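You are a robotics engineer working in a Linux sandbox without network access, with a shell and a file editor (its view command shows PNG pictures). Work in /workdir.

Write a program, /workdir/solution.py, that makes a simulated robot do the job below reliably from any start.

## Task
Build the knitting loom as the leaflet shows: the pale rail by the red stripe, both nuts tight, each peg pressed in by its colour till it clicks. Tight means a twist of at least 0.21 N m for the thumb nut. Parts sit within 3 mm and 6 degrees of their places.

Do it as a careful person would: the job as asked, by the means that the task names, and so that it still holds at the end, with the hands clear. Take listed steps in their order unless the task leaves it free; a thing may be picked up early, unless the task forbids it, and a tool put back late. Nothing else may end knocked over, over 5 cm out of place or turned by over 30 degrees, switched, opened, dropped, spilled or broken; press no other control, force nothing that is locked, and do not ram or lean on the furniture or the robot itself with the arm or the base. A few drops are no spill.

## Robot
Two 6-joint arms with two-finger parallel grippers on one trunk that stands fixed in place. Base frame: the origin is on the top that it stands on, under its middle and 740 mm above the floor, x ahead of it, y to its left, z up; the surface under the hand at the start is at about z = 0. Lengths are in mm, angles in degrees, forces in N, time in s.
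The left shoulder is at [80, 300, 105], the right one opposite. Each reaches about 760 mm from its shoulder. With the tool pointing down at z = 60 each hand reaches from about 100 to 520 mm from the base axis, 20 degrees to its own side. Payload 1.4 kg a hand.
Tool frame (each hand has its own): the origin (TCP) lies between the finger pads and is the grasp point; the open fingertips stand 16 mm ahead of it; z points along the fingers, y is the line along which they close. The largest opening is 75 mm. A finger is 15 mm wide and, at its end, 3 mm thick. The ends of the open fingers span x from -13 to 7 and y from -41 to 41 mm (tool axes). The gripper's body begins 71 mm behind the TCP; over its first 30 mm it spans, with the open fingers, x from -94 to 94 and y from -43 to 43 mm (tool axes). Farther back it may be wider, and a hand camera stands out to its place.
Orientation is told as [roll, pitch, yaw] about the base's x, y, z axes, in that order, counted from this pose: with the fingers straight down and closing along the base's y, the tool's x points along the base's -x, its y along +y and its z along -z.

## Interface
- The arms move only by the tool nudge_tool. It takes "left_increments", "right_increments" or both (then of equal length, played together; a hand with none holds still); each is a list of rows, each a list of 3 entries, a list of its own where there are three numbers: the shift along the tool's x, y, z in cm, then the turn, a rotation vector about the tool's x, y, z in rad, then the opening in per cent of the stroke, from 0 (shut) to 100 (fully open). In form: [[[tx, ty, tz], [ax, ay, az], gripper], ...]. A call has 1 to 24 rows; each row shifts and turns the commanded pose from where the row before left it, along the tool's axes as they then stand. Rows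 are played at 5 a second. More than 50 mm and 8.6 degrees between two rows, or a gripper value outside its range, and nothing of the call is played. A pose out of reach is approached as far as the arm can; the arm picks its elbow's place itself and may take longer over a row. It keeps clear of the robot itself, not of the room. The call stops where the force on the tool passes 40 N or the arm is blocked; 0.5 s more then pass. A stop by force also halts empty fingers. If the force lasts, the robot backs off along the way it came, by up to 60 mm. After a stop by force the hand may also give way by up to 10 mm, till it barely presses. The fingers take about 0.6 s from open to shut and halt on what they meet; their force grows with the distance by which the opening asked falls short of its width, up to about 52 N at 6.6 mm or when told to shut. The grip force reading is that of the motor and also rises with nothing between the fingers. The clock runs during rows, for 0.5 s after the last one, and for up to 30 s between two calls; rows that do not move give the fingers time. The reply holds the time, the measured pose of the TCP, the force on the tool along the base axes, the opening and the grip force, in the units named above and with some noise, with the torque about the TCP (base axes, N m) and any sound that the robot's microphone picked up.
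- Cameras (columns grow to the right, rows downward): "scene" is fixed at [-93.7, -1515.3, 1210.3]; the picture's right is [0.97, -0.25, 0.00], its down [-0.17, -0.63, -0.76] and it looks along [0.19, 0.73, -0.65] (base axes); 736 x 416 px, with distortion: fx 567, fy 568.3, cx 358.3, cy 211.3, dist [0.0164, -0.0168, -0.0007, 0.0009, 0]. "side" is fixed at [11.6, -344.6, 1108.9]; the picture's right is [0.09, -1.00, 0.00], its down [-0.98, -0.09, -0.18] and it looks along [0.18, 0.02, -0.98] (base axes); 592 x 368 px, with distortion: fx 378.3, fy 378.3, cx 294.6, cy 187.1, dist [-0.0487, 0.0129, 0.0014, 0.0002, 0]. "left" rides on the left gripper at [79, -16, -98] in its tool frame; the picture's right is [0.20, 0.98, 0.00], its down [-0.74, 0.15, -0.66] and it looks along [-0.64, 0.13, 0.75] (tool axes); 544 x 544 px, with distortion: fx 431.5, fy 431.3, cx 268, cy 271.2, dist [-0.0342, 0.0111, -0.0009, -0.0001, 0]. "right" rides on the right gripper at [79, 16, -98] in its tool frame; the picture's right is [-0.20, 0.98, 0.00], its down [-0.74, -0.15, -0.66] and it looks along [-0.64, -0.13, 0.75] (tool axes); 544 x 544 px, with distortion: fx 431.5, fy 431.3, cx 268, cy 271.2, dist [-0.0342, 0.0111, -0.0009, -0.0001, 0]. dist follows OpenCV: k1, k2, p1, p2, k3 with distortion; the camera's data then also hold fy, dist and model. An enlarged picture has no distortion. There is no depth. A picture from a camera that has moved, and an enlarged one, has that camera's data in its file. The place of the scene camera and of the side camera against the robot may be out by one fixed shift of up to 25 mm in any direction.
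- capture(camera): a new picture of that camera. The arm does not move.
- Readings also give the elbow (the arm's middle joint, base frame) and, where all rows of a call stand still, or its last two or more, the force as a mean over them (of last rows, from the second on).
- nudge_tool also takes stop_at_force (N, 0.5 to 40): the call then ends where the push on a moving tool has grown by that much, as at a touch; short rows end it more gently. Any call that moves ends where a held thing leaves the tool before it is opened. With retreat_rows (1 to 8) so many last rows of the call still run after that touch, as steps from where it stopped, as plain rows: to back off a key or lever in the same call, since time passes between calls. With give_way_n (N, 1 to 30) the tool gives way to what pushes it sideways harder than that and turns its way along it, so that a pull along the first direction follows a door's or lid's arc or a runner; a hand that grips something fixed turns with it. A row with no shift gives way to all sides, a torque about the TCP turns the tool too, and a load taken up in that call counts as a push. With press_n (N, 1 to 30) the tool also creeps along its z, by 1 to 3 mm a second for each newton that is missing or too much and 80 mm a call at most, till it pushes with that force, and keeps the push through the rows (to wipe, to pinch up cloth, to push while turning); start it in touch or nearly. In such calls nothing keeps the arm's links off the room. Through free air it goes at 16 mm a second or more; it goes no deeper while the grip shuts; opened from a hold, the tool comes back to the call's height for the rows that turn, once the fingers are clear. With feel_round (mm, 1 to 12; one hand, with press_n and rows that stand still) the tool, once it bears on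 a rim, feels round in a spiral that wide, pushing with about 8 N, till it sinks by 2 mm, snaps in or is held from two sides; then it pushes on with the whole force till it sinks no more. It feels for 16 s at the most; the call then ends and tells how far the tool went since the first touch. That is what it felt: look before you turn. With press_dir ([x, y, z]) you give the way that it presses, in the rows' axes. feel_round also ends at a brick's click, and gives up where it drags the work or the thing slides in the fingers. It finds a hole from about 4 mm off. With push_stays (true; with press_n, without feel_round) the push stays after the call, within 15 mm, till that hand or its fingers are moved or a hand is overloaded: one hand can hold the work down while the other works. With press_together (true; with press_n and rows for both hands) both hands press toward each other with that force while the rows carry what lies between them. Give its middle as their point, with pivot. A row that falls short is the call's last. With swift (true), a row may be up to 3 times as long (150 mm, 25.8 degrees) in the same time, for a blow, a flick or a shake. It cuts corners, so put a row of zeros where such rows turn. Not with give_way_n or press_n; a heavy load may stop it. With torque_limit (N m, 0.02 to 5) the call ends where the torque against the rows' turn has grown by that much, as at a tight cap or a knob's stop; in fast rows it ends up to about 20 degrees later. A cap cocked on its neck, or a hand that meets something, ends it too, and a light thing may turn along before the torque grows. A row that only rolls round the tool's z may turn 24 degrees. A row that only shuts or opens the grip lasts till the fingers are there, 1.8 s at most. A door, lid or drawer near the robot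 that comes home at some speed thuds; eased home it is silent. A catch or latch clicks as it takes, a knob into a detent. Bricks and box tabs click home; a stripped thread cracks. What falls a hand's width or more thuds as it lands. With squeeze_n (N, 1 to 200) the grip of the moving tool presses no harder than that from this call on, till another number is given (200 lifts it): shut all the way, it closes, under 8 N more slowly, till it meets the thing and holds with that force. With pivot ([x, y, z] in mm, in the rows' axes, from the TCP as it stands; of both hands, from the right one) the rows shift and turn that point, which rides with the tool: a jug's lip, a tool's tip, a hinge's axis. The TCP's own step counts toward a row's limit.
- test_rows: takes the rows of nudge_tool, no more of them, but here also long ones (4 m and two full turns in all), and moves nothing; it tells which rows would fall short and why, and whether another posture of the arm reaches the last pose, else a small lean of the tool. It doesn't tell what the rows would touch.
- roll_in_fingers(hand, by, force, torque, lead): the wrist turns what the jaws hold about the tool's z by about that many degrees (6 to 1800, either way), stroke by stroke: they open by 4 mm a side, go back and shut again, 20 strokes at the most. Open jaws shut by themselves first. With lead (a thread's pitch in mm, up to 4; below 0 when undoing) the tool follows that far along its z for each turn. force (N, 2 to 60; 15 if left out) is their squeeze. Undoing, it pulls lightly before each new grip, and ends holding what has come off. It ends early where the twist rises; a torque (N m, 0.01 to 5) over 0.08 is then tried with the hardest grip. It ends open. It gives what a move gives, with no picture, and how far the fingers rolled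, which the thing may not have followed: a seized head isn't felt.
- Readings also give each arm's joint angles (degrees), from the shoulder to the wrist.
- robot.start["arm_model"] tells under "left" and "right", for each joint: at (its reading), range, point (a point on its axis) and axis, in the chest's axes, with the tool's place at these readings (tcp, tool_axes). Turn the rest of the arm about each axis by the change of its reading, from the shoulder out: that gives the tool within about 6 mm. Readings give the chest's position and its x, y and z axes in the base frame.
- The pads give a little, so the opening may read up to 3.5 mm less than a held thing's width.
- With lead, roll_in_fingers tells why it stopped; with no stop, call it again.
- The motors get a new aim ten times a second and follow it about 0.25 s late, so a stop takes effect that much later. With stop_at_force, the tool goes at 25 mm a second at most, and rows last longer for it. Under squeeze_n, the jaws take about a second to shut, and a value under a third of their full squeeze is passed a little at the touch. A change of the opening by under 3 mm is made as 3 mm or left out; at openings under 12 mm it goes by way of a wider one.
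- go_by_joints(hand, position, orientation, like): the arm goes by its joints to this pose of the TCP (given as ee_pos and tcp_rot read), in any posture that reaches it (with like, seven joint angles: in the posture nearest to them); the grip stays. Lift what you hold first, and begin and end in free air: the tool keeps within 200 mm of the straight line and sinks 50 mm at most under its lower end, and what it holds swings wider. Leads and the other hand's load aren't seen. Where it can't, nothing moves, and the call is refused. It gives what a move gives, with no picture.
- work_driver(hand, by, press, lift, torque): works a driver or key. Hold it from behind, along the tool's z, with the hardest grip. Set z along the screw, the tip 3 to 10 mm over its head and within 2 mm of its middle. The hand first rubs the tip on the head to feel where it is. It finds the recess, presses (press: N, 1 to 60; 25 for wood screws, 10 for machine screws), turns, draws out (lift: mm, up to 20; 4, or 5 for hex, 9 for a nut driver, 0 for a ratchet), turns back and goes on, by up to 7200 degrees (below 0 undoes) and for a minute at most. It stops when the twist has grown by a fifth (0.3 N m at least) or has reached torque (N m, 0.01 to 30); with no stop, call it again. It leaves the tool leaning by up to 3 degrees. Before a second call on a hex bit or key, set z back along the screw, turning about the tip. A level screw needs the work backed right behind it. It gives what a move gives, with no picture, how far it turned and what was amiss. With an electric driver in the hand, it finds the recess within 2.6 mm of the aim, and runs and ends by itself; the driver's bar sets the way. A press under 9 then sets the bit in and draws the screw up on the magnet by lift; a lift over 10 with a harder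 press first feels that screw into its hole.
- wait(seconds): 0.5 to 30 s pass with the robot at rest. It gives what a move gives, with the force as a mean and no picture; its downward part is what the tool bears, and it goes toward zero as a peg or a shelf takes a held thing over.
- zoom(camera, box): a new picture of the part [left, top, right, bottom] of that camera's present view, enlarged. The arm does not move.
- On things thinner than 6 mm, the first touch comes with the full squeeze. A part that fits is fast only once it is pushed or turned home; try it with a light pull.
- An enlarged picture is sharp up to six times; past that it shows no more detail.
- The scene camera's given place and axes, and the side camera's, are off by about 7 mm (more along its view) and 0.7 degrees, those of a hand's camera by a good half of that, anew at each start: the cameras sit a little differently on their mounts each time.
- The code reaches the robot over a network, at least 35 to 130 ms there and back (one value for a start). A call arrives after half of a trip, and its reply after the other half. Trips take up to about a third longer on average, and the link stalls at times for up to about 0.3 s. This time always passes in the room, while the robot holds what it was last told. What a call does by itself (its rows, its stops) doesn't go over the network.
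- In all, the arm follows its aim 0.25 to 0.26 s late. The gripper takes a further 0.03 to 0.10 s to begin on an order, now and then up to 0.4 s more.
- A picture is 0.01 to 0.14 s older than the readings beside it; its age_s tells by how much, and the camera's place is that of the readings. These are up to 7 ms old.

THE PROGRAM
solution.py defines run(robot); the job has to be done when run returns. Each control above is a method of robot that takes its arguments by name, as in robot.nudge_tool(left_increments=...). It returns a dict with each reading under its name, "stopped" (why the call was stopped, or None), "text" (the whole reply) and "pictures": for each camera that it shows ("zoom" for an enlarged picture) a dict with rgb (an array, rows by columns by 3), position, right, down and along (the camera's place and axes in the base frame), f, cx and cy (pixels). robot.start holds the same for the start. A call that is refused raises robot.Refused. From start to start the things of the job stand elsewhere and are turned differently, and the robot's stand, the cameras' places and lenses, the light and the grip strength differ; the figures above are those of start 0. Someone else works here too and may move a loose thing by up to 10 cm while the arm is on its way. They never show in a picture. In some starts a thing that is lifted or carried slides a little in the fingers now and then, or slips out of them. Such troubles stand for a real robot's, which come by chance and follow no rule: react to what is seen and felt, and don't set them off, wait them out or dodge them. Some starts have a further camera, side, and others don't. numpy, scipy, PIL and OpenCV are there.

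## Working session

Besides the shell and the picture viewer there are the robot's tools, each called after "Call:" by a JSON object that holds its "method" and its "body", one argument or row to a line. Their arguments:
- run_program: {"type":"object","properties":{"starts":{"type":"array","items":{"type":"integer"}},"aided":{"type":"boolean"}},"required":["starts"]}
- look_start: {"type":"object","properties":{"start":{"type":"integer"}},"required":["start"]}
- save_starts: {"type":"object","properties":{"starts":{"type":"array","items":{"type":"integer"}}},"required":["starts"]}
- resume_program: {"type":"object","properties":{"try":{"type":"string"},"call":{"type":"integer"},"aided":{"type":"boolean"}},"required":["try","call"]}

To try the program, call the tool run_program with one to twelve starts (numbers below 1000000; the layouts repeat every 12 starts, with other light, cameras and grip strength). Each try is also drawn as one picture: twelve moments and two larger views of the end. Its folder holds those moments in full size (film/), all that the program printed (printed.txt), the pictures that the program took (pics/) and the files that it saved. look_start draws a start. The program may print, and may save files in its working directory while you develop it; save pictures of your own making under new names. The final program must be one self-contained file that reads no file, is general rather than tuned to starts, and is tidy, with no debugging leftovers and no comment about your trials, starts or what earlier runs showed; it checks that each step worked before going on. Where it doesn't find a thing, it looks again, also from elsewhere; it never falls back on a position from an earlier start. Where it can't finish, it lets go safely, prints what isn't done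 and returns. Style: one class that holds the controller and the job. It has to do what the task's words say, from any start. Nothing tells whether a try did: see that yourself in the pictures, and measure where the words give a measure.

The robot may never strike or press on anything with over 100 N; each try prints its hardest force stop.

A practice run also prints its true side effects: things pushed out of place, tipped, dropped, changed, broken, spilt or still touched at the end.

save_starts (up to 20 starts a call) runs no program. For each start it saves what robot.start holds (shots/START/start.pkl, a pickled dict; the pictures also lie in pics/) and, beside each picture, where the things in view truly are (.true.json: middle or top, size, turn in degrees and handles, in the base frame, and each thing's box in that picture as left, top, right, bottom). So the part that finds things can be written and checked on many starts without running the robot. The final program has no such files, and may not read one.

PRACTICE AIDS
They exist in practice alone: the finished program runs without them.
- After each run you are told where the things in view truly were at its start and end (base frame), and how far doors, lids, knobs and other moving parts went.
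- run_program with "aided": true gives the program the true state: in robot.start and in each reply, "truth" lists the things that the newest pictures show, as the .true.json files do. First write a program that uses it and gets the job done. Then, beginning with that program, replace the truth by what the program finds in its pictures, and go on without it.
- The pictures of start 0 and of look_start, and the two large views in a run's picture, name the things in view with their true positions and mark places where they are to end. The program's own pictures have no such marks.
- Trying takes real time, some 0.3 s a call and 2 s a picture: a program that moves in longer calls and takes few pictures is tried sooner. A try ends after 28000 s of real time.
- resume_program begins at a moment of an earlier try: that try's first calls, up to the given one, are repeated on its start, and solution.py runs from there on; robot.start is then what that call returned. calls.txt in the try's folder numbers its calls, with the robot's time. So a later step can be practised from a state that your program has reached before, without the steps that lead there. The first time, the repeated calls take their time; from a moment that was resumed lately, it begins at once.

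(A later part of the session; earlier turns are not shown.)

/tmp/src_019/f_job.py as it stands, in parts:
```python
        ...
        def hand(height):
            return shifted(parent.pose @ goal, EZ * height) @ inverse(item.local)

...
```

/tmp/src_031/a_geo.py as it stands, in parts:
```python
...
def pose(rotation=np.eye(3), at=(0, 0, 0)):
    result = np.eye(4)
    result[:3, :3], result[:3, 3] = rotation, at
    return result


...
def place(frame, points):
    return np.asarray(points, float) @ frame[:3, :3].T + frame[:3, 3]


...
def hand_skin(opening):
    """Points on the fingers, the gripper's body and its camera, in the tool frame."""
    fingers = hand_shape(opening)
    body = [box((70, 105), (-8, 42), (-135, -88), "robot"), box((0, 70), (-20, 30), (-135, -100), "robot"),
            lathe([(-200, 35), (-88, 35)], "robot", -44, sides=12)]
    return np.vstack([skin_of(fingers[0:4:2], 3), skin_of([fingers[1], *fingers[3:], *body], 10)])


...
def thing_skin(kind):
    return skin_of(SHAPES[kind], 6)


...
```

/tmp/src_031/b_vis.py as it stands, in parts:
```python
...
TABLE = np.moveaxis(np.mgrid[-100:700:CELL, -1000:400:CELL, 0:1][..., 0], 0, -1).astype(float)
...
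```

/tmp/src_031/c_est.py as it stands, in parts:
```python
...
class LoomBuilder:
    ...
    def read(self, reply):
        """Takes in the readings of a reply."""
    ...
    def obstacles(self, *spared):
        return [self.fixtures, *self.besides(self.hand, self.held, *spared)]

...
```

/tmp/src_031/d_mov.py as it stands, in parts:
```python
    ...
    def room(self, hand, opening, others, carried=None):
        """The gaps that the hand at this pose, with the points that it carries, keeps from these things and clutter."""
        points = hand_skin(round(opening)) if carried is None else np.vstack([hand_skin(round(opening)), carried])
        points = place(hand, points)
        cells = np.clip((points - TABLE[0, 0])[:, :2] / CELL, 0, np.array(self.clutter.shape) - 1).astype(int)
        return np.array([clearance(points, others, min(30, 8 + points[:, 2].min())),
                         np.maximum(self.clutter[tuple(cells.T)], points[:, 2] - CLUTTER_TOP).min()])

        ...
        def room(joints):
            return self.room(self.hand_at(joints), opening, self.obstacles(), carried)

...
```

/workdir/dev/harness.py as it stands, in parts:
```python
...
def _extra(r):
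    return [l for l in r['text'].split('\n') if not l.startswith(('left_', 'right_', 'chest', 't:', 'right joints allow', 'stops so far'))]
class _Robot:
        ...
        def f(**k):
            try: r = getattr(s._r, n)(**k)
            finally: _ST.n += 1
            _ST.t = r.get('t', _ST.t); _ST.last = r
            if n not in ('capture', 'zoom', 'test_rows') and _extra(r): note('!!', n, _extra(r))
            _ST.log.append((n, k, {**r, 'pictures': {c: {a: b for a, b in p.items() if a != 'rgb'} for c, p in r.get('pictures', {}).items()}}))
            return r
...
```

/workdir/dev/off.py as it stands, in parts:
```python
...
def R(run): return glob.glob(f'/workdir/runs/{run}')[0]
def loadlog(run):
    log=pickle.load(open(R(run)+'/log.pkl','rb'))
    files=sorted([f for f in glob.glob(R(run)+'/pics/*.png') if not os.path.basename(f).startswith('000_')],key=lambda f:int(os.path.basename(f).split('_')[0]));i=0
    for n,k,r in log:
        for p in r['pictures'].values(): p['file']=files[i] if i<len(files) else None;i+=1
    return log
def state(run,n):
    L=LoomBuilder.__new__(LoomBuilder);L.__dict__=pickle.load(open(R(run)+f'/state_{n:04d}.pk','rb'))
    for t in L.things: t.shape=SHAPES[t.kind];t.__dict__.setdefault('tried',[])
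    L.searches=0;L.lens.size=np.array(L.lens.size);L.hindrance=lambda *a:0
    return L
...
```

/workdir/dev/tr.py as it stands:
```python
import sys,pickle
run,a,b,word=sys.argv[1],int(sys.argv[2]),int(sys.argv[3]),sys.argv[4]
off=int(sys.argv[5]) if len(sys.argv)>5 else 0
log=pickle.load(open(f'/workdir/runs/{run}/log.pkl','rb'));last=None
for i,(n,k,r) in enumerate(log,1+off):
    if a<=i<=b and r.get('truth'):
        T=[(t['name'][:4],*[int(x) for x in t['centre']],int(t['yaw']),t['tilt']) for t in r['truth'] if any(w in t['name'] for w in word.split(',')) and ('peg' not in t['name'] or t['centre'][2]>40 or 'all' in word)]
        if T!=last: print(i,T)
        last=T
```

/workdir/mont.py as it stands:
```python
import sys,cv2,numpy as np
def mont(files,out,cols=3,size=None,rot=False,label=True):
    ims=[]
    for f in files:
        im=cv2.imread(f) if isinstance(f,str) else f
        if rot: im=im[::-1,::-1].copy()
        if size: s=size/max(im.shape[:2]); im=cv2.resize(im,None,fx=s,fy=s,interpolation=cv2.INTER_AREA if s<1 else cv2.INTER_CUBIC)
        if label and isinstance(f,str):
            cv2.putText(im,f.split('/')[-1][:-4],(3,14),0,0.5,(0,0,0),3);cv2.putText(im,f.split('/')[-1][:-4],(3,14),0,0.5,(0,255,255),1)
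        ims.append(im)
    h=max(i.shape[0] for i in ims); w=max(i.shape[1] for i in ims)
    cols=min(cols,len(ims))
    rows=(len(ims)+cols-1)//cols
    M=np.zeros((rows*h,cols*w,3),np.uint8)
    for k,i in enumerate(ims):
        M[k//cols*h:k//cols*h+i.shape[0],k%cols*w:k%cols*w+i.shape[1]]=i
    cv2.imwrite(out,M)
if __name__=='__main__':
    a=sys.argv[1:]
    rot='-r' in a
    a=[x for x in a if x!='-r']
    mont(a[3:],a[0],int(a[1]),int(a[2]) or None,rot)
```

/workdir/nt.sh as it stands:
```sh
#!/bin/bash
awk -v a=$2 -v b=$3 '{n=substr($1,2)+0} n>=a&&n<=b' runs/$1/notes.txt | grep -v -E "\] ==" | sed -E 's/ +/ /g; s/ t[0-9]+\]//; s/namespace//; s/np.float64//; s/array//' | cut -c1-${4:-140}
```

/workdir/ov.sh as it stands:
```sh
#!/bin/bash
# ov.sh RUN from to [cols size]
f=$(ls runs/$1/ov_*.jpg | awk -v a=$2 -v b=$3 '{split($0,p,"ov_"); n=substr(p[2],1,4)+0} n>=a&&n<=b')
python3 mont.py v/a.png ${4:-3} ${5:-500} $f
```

View /workdir/v/a.png

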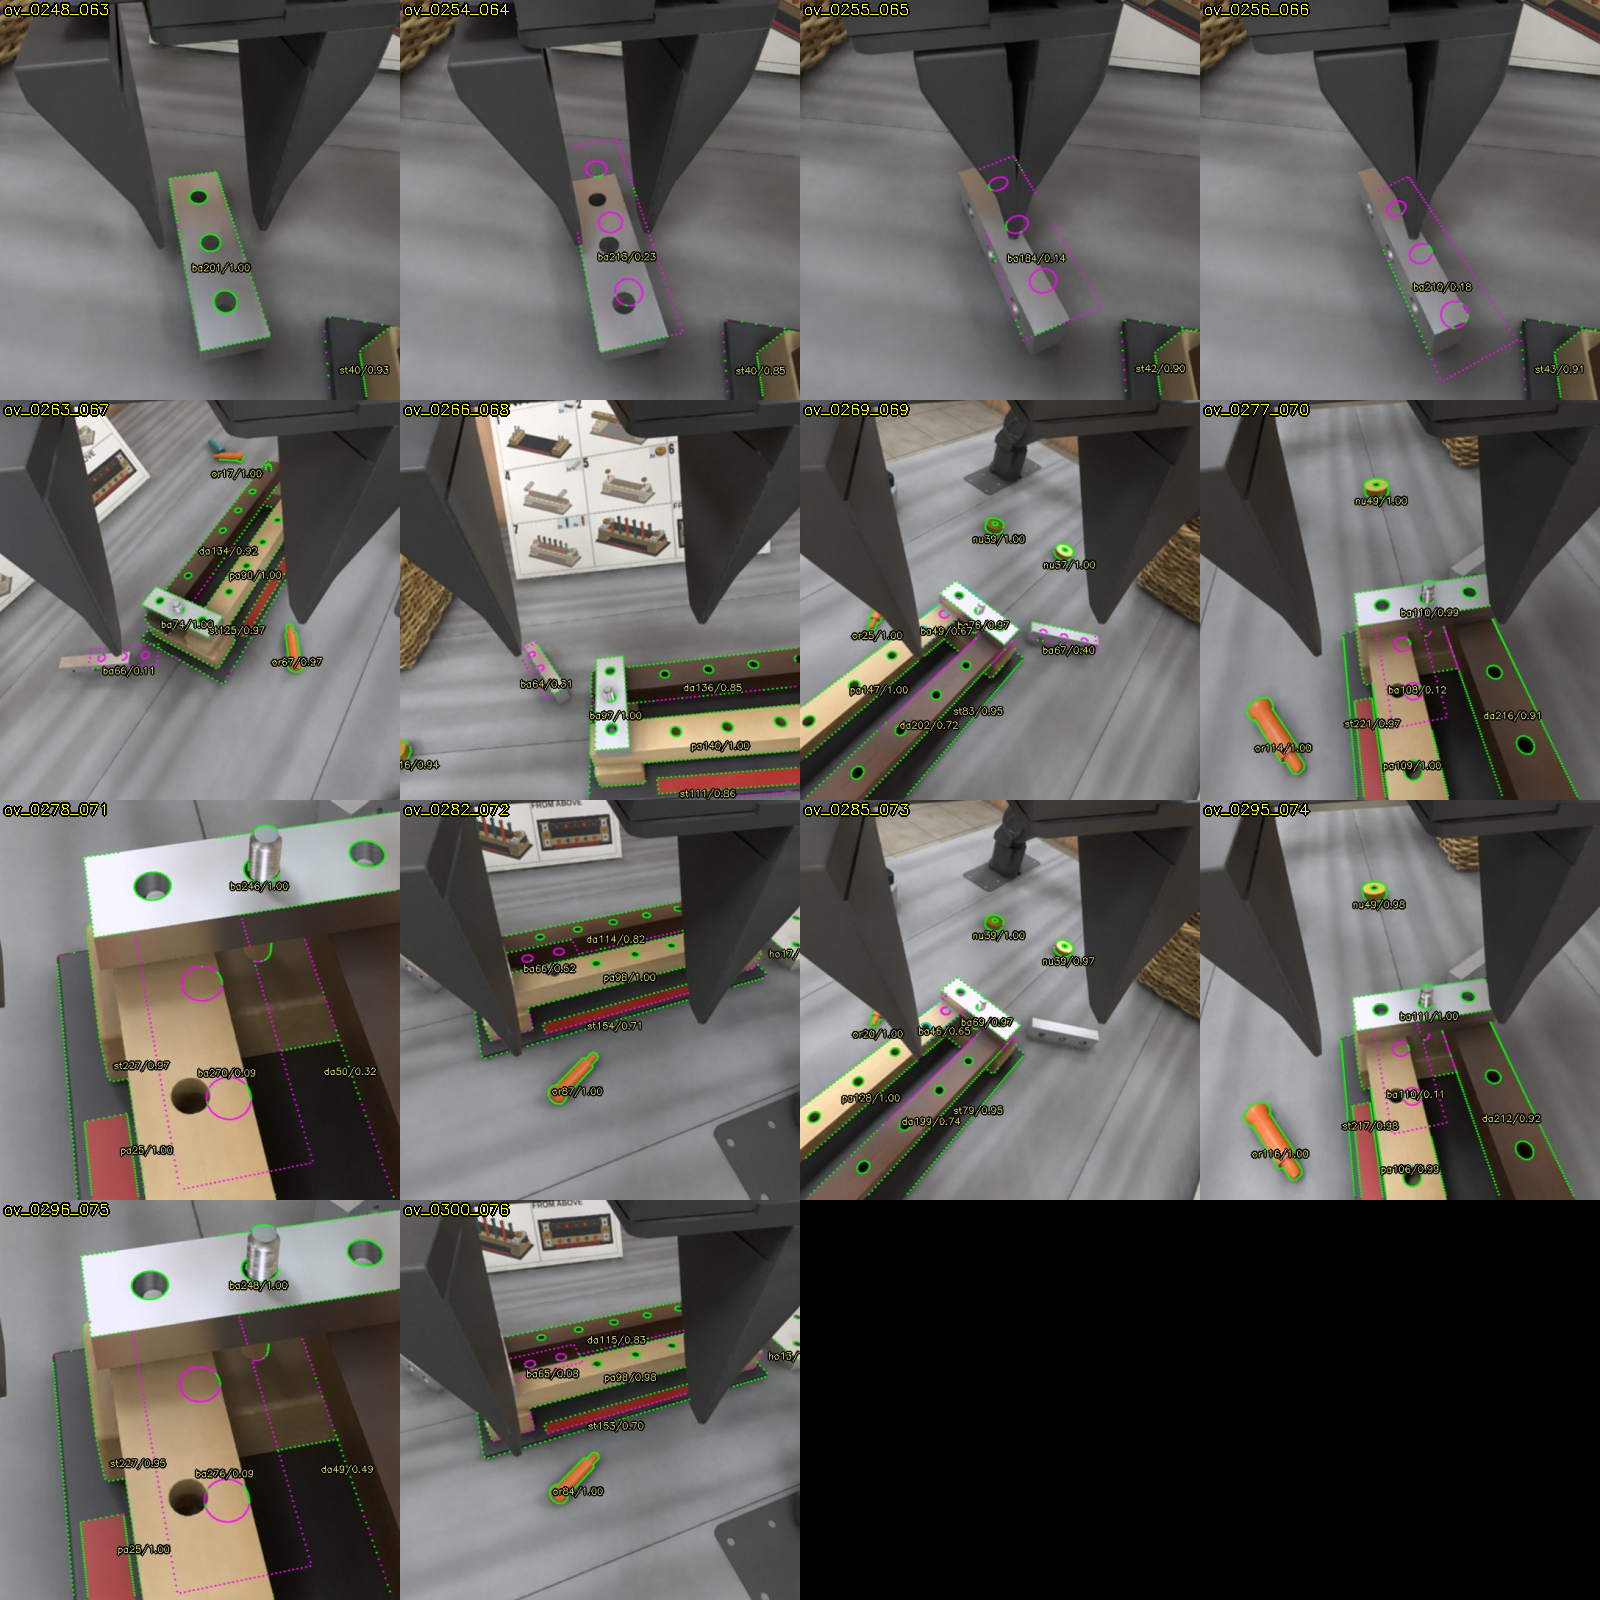

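```bash
cd /workdir && cat > dev/t29.py <<'P'
exec(open('/workdir/dev/off.py').read())
run,n=sys.argv[1],int(sys.argv[2]);log=loadlog(run);ns=sorted(int(f[-7:-3]) for f in glob.glob(R(run)+'/state_*.pk'));L=state(run,max(k for k in ns if k<n))
for i in range(n-4,n+3):
    nm,k,r=log[i-1]
    if 'right_ee_pos' in r and nm!='test_rows':
        L.read(r);print(i,nm,len(k.get('right_increments',[])),L.hand.pose[:3,3],L.joints.round(),r['right_force'],r['right_torque'],L.room(L.hand.pose,L.width,L.obstacles()),_extra(r)[:2])
L.read(log[n-1][2])
im=cv2.applyColorMap(np.uint8(np.clip(L.clutter*2+60,0,255)),cv2.COLORMAP_BONE);im[L.clutter<0]=(0,0,160);im=cv2.resize(im,None,fx=5,fy=5,interpolation=cv2.INTER_NEAREST)
def dots(P,c):
    for p in P-TABLE[0,0]: cv2.circle(im,(int(p[1]),int(p[0])),1,c,-1)
for t in L.things: dots(place(t.pose,thing_skin(t.kind)),(0,120,0))
dots(place(L.hand.pose,hand_skin(75)),(255,0,0))
cv2.imwrite('/workdir/v/b.png',im[::-1,::-1])
P
python3 dev/t29.py 031_start178 797 | cut -c1-330; python3 mont.py v/a.png 3 500 $(ls runs/031_start178/ov_0048_0{10,11,12}.jpg) $(ls runs/031_start178/ov_081*.jpg | head -1) runs/031_start178/pics/000_scene.png v/b.png
```

```text
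793 nudge_tool 2 [ 288.1  -199.79  135.94] [ 23.  -8. 108.  63.  86.  -8.] [1.0, 0.9, -0.3] [0.02, -0.05, -0.06] [ 21.91 200.91] []
795 nudge_tool 2 [ 288.29 -200.09  136.13] [ 23.  -8. 108.  63.  86.  -8.] [1.9, 0.9, -0.9] [0.01, -0.05, 0.02] [ 26.99 194.84] []
797 nudge_tool 16 [ 335.52 -586.38   98.94] [ -39.   25.   79.   73.   90. -105.] [-2.0, 1.9, 5.8] [-0.16, -0.58, 0.06] [30.   -0.94] ['stopped in row 16 (right hand): the force on the tool passed its limit at 41 N (the readings are from after the stop); the commanded pose is now the measured one']
798 nudge_tool 3 [ 335.73 -585.82   99.78] [ -38.   25.   79.   73.   90. -105.] [-4.9, 3.4, 0.5] [-0.02, -0.16, 0.02] [30. -5.] []
799 nudge_tool 2 [ 335.73 -585.82   99.78] [ -38.   25.   79.   73.   90. -105.] [-4.2, 4.0, 1.0] [-0.09, -0.16, -0.02] [30. -5.] []
```

View /workdir/v/a.png

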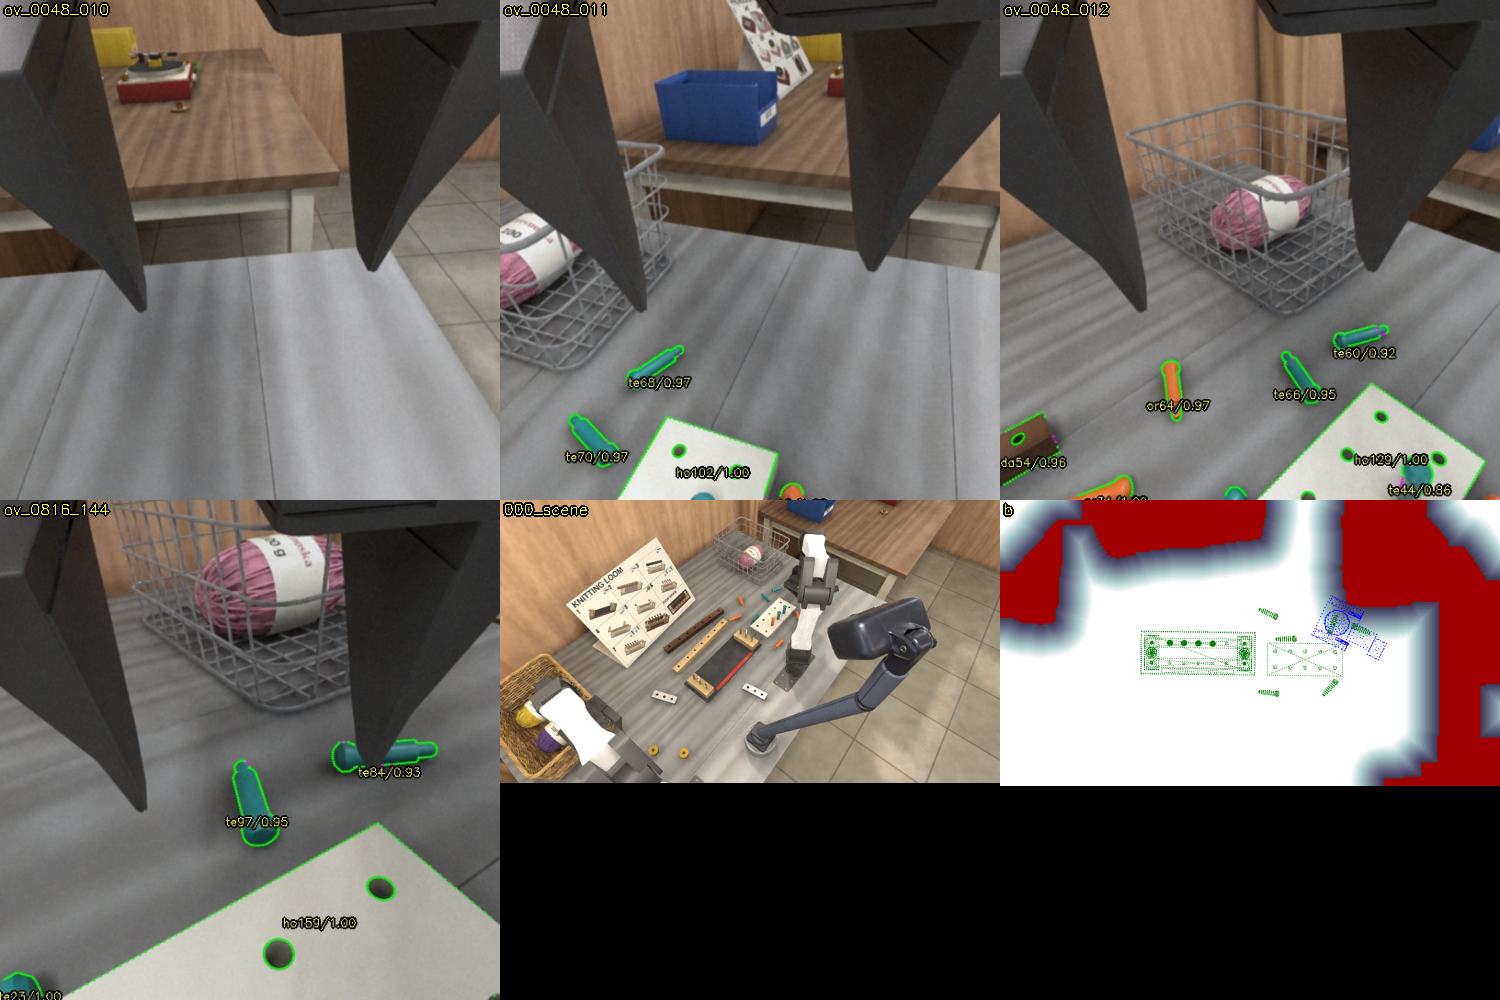

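```bash
cd /workdir && ./nt.sh 031_start169 408 440 300; echo; ./nt.sh 031_start179 245 300 300; echo; ./nt.sh 031_start174 670 730 150; python3 dev/tr.py 031_start174 685 712 orange,all | cut -c1-200 | tail -12; ./ov.sh 031_start174 680 710 4 400
```

```text
[409 twists 0.08 [ 0.03 0.01 -0.01 0.02 0.02 -0.02 0.01 -0.02 0.03 -0.02 0. 0.04 0.05 0.15 0.3 0.32 0.33 0.33]
[413 STEP right thumb nut
[417 pick nut [263.25 235.84 7.5 ] 5.48 (spot=([ 0., 0., 12.]), width=29.5, opening=43.5, heading=40, lean=42, skew=0, cant=0, direct=False, cost=1.4)
[420 !! nudge_tool ['right hand out of reach, approached as far as the arm can: row 16 (row 16: the arm would meet the other arm; short by 17.0 mm and 4.0 degrees)']
[420 TROUBLE the arm fell short of a pose
[423 !! nudge_tool ['the right forearm leant on something, up to 6 N']
[424 !! nudge_tool ['the right forearm leant on something, up to 4 N']
[429 pick nut [263.25 235.84 7.5 ] 8.48 (spot=([ 0., 0., 12.]), width=29.5, opening=43.5, heading=40, lean=42, skew=0, cant=0, direct=False, cost=1.4)

[245 in bar [ 0.03 0.02 23.06 -0.1 -0.12] 0.1
[246 in bar [-0.2 0.22 21.45 -0. -0.12] 0.5
[247 down [ 0.64 0.2 -0.51 -0.1 -0.12] 11.8
[251 left bar True True [-0.19 -0.6 0.11 0.12 -0.12 0.12]
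[251 STEP left thumb nut
[258 pick nut [ 57.54 142.98 7.51] 0.39 (spot=([ 0., 0., 12.]), width=29.5, opening=43.5, heading=20, lean=0, skew=0, cant=0, direct=True, cost=0.0)
[261 !! nudge_tool ['right hand out of reach, approached as far as the arm can: row 22 (row 22: the arm would meet the other arm; short by 22.0 mm and 1.0 degrees)']
[261 TROUBLE the arm fell short of a pose
[284 pick nut [ 57.54 142.98 7.51] 3.39 (spot=([ 0., 0., 12.]), width=29.5, opening=43.5, heading=20, lean=0, skew=0, cant=0, direct=True, cost=0.0)
[287 !! nudge_tool ['right hand out of reach, approached as far as the arm can: row 1 (row 1: the arm would meet the other arm; short by 32.0 mm and 5.0 degrees)']
[287 TROUBLE the arm fell short of a pose

[677 in orange [ 0.88 0.04 9.57 -0.26 -0.02] 4.9
[678 in orange [ 0.87 -0.15 9.21 -0.05 0.06] 10.8
[679 press 7.21 [ 0.82 0.47 9.11 -0.05 0.06] [-0.55 0.06 0.14] 11.4
[680 press 5.71 [ 1.08 -0.55 8.72 0.04 0.06] [-1.08 -0.3 0.29] 19.3
[681 press 4.21 [-3.57 0.11 8.32 0.63 0.03] [-1.83 0.04 0.49] 18.3
[682 press 2.71 [-3.31 0.19 7.51 1.32 0. ] [ 0.1 -0.06 -0.03] 19.4
[683 press 1.21 [-3.5 -0.2 7.35 1.62 -0.02] [ 1.54 -0.2 -0.43] 19.8
[684 press -0.29 [-3.49 -0.58 6. 1.92 -0.03] [ 2.92 -0.05 -0.85] 23.0
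[685 press -1.79 [-2. 0.7 4.71 2.02 -0.04] [ 4.12 0.39 -1.22] 23.8
[686 press -3.29 [-2.03 -0.42 4.22 2.12 -0.04] [ 4.25 -0.09 -1.25] 26.6
[687 press -4.79 [-11.17 0.72 3.16 3.7 -0.02] [ 4.31 0.24 -1.41] 23.6
[688 press -6.29 [-10.91 -0.45 2.63 4.09 -0.04] [ 6.21 -0.36 -2.06] 26.9
[689 press -7.79 [-15.07 -0.25 1.66 5.08 -0. ] [ 8.06 -0.08 -2.84] 24.3
[690 press -9.29 [-18.39 -0.33 -0.01 6.06 -0.05] [ 9.88 -0.03 -3.68] 21.7
[691 press -10.79 [-20.77 0.37 -0.69 6.85 -0. ] [11.69 0.11 -4.54] 20.5
[692 press -12.29 [-21.91 -0.57 -1.06 7.43 -0.13] [13.51 -0.42 -5.4 ] 20.7
[693 press -13.79 [-23.06 0.05 -1.3 8.02 -0.16] [15.29 -0.08 -6.31] 20.0
[694 press -15.29 [-25.26 -0.24 -2.29 8.71 -0.1 ] [17.06 -0.2 -7.27] 21.7
[697 surprise orange hand 12.06 121 0.78 [-20.71 -3.07 1.59 -4.24 18.35 -0.28]
[700 left orange False False [ 0. 0. 4.36 -0. -0. -0. ]
[701 pick orange [ 295.38 -297.63 76.1 ] 1.0 (spot=([ 0., 0., 51.]), width=16, opening=30, heading=0, lean=8, skew=0, cant=0, direct=True, cost=0.0)
[706 surprise dark stand 44.24 213 0.98 [ 1.01 -0.11 -0.21 0.01 -0.07 -0.02]
[709 TROUBLE a orange part has moved
[721 pick orange [ 195.64 -488.66 6.98] 5.1 (spot=([ 0., 0., 20.]), width=12.5, opening=26.5, heading=180, lean=0, skew=0, cant=0, direct=False, cost=
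685 [('oran', 291, -291, 84, -94, 2), ('oran', 196, -484, 7, -167, 87), ('oran', 181, -683, 7, -121, 87), ('oran', 298, -212, 73, -163, 0), ('oran', 380, -589, 7, -63, 87)]
687 [('oran', 295, -291, 83, -96, 11), ('oran', 196, -484, 7, -167, 87), ('oran', 181, -683, 7, -121, 87), ('oran', 298, -212, 73, -163, 0), ('oran', 380, -589, 7, -63, 87)]
689 [('oran', 297, -291, 83, -97, 15), ('oran', 196, -484, 7, -167, 87), ('oran', 181, -683, 7, -121, 87), ('oran', 298, -212, 73, -163, 0), ('oran', 380, -589, 7, -63, 87)]
690 [('oran', 299, -291, 82, -96, 19), ('oran', 196, -484, 7, -167, 87), ('oran', 181, -683, 7, -121, 87), ('oran', 298, -212, 73, -163, 0), ('oran', 380, -589, 7, -63, 87)]
691 [('oran', 300, -291, 82, -96, 22), ('oran', 196, -484, 7, -167, 87), ('oran', 181, -683, 7, -121, 87), ('oran', 298, -212, 73, -163, 0), ('oran', 380, -589, 7, -63, 87)]
692 [('oran', 301, -291, 81, -96, 23), ('oran', 196, -484, 7, -167, 87), ('oran', 181, -683, 7, -121, 87), ('oran', 298, -212, 73, -163, 0), ('oran', 380, -589, 7, -63, 87)]
694 [('oran', 302, -291, 81, -96, 26), ('oran', 196, -484, 7, -167, 87), ('oran', 181, -683, 7, -121, 87), ('oran', 298, -212, 73, -163, 0), ('oran', 380, -589, 7, -63, 87)]
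695 [('oran', 303, -291, 80, -96, 27), ('oran', 196, -484, 7, -167, 87), ('oran', 181, -683, 7, -121, 87), ('oran', 298, -212, 73, -163, 0), ('oran', 380, -589, 7, -63, 87)]
698 [('oran', 407, -302, 7, -100, 87), ('oran', 196, -484, 7, -167, 87), ('oran', 181, -683, 7, -121, 87), ('oran', 298, -212, 73, -163, 0), ('oran', 380, -589, 7, -63, 87)]
```

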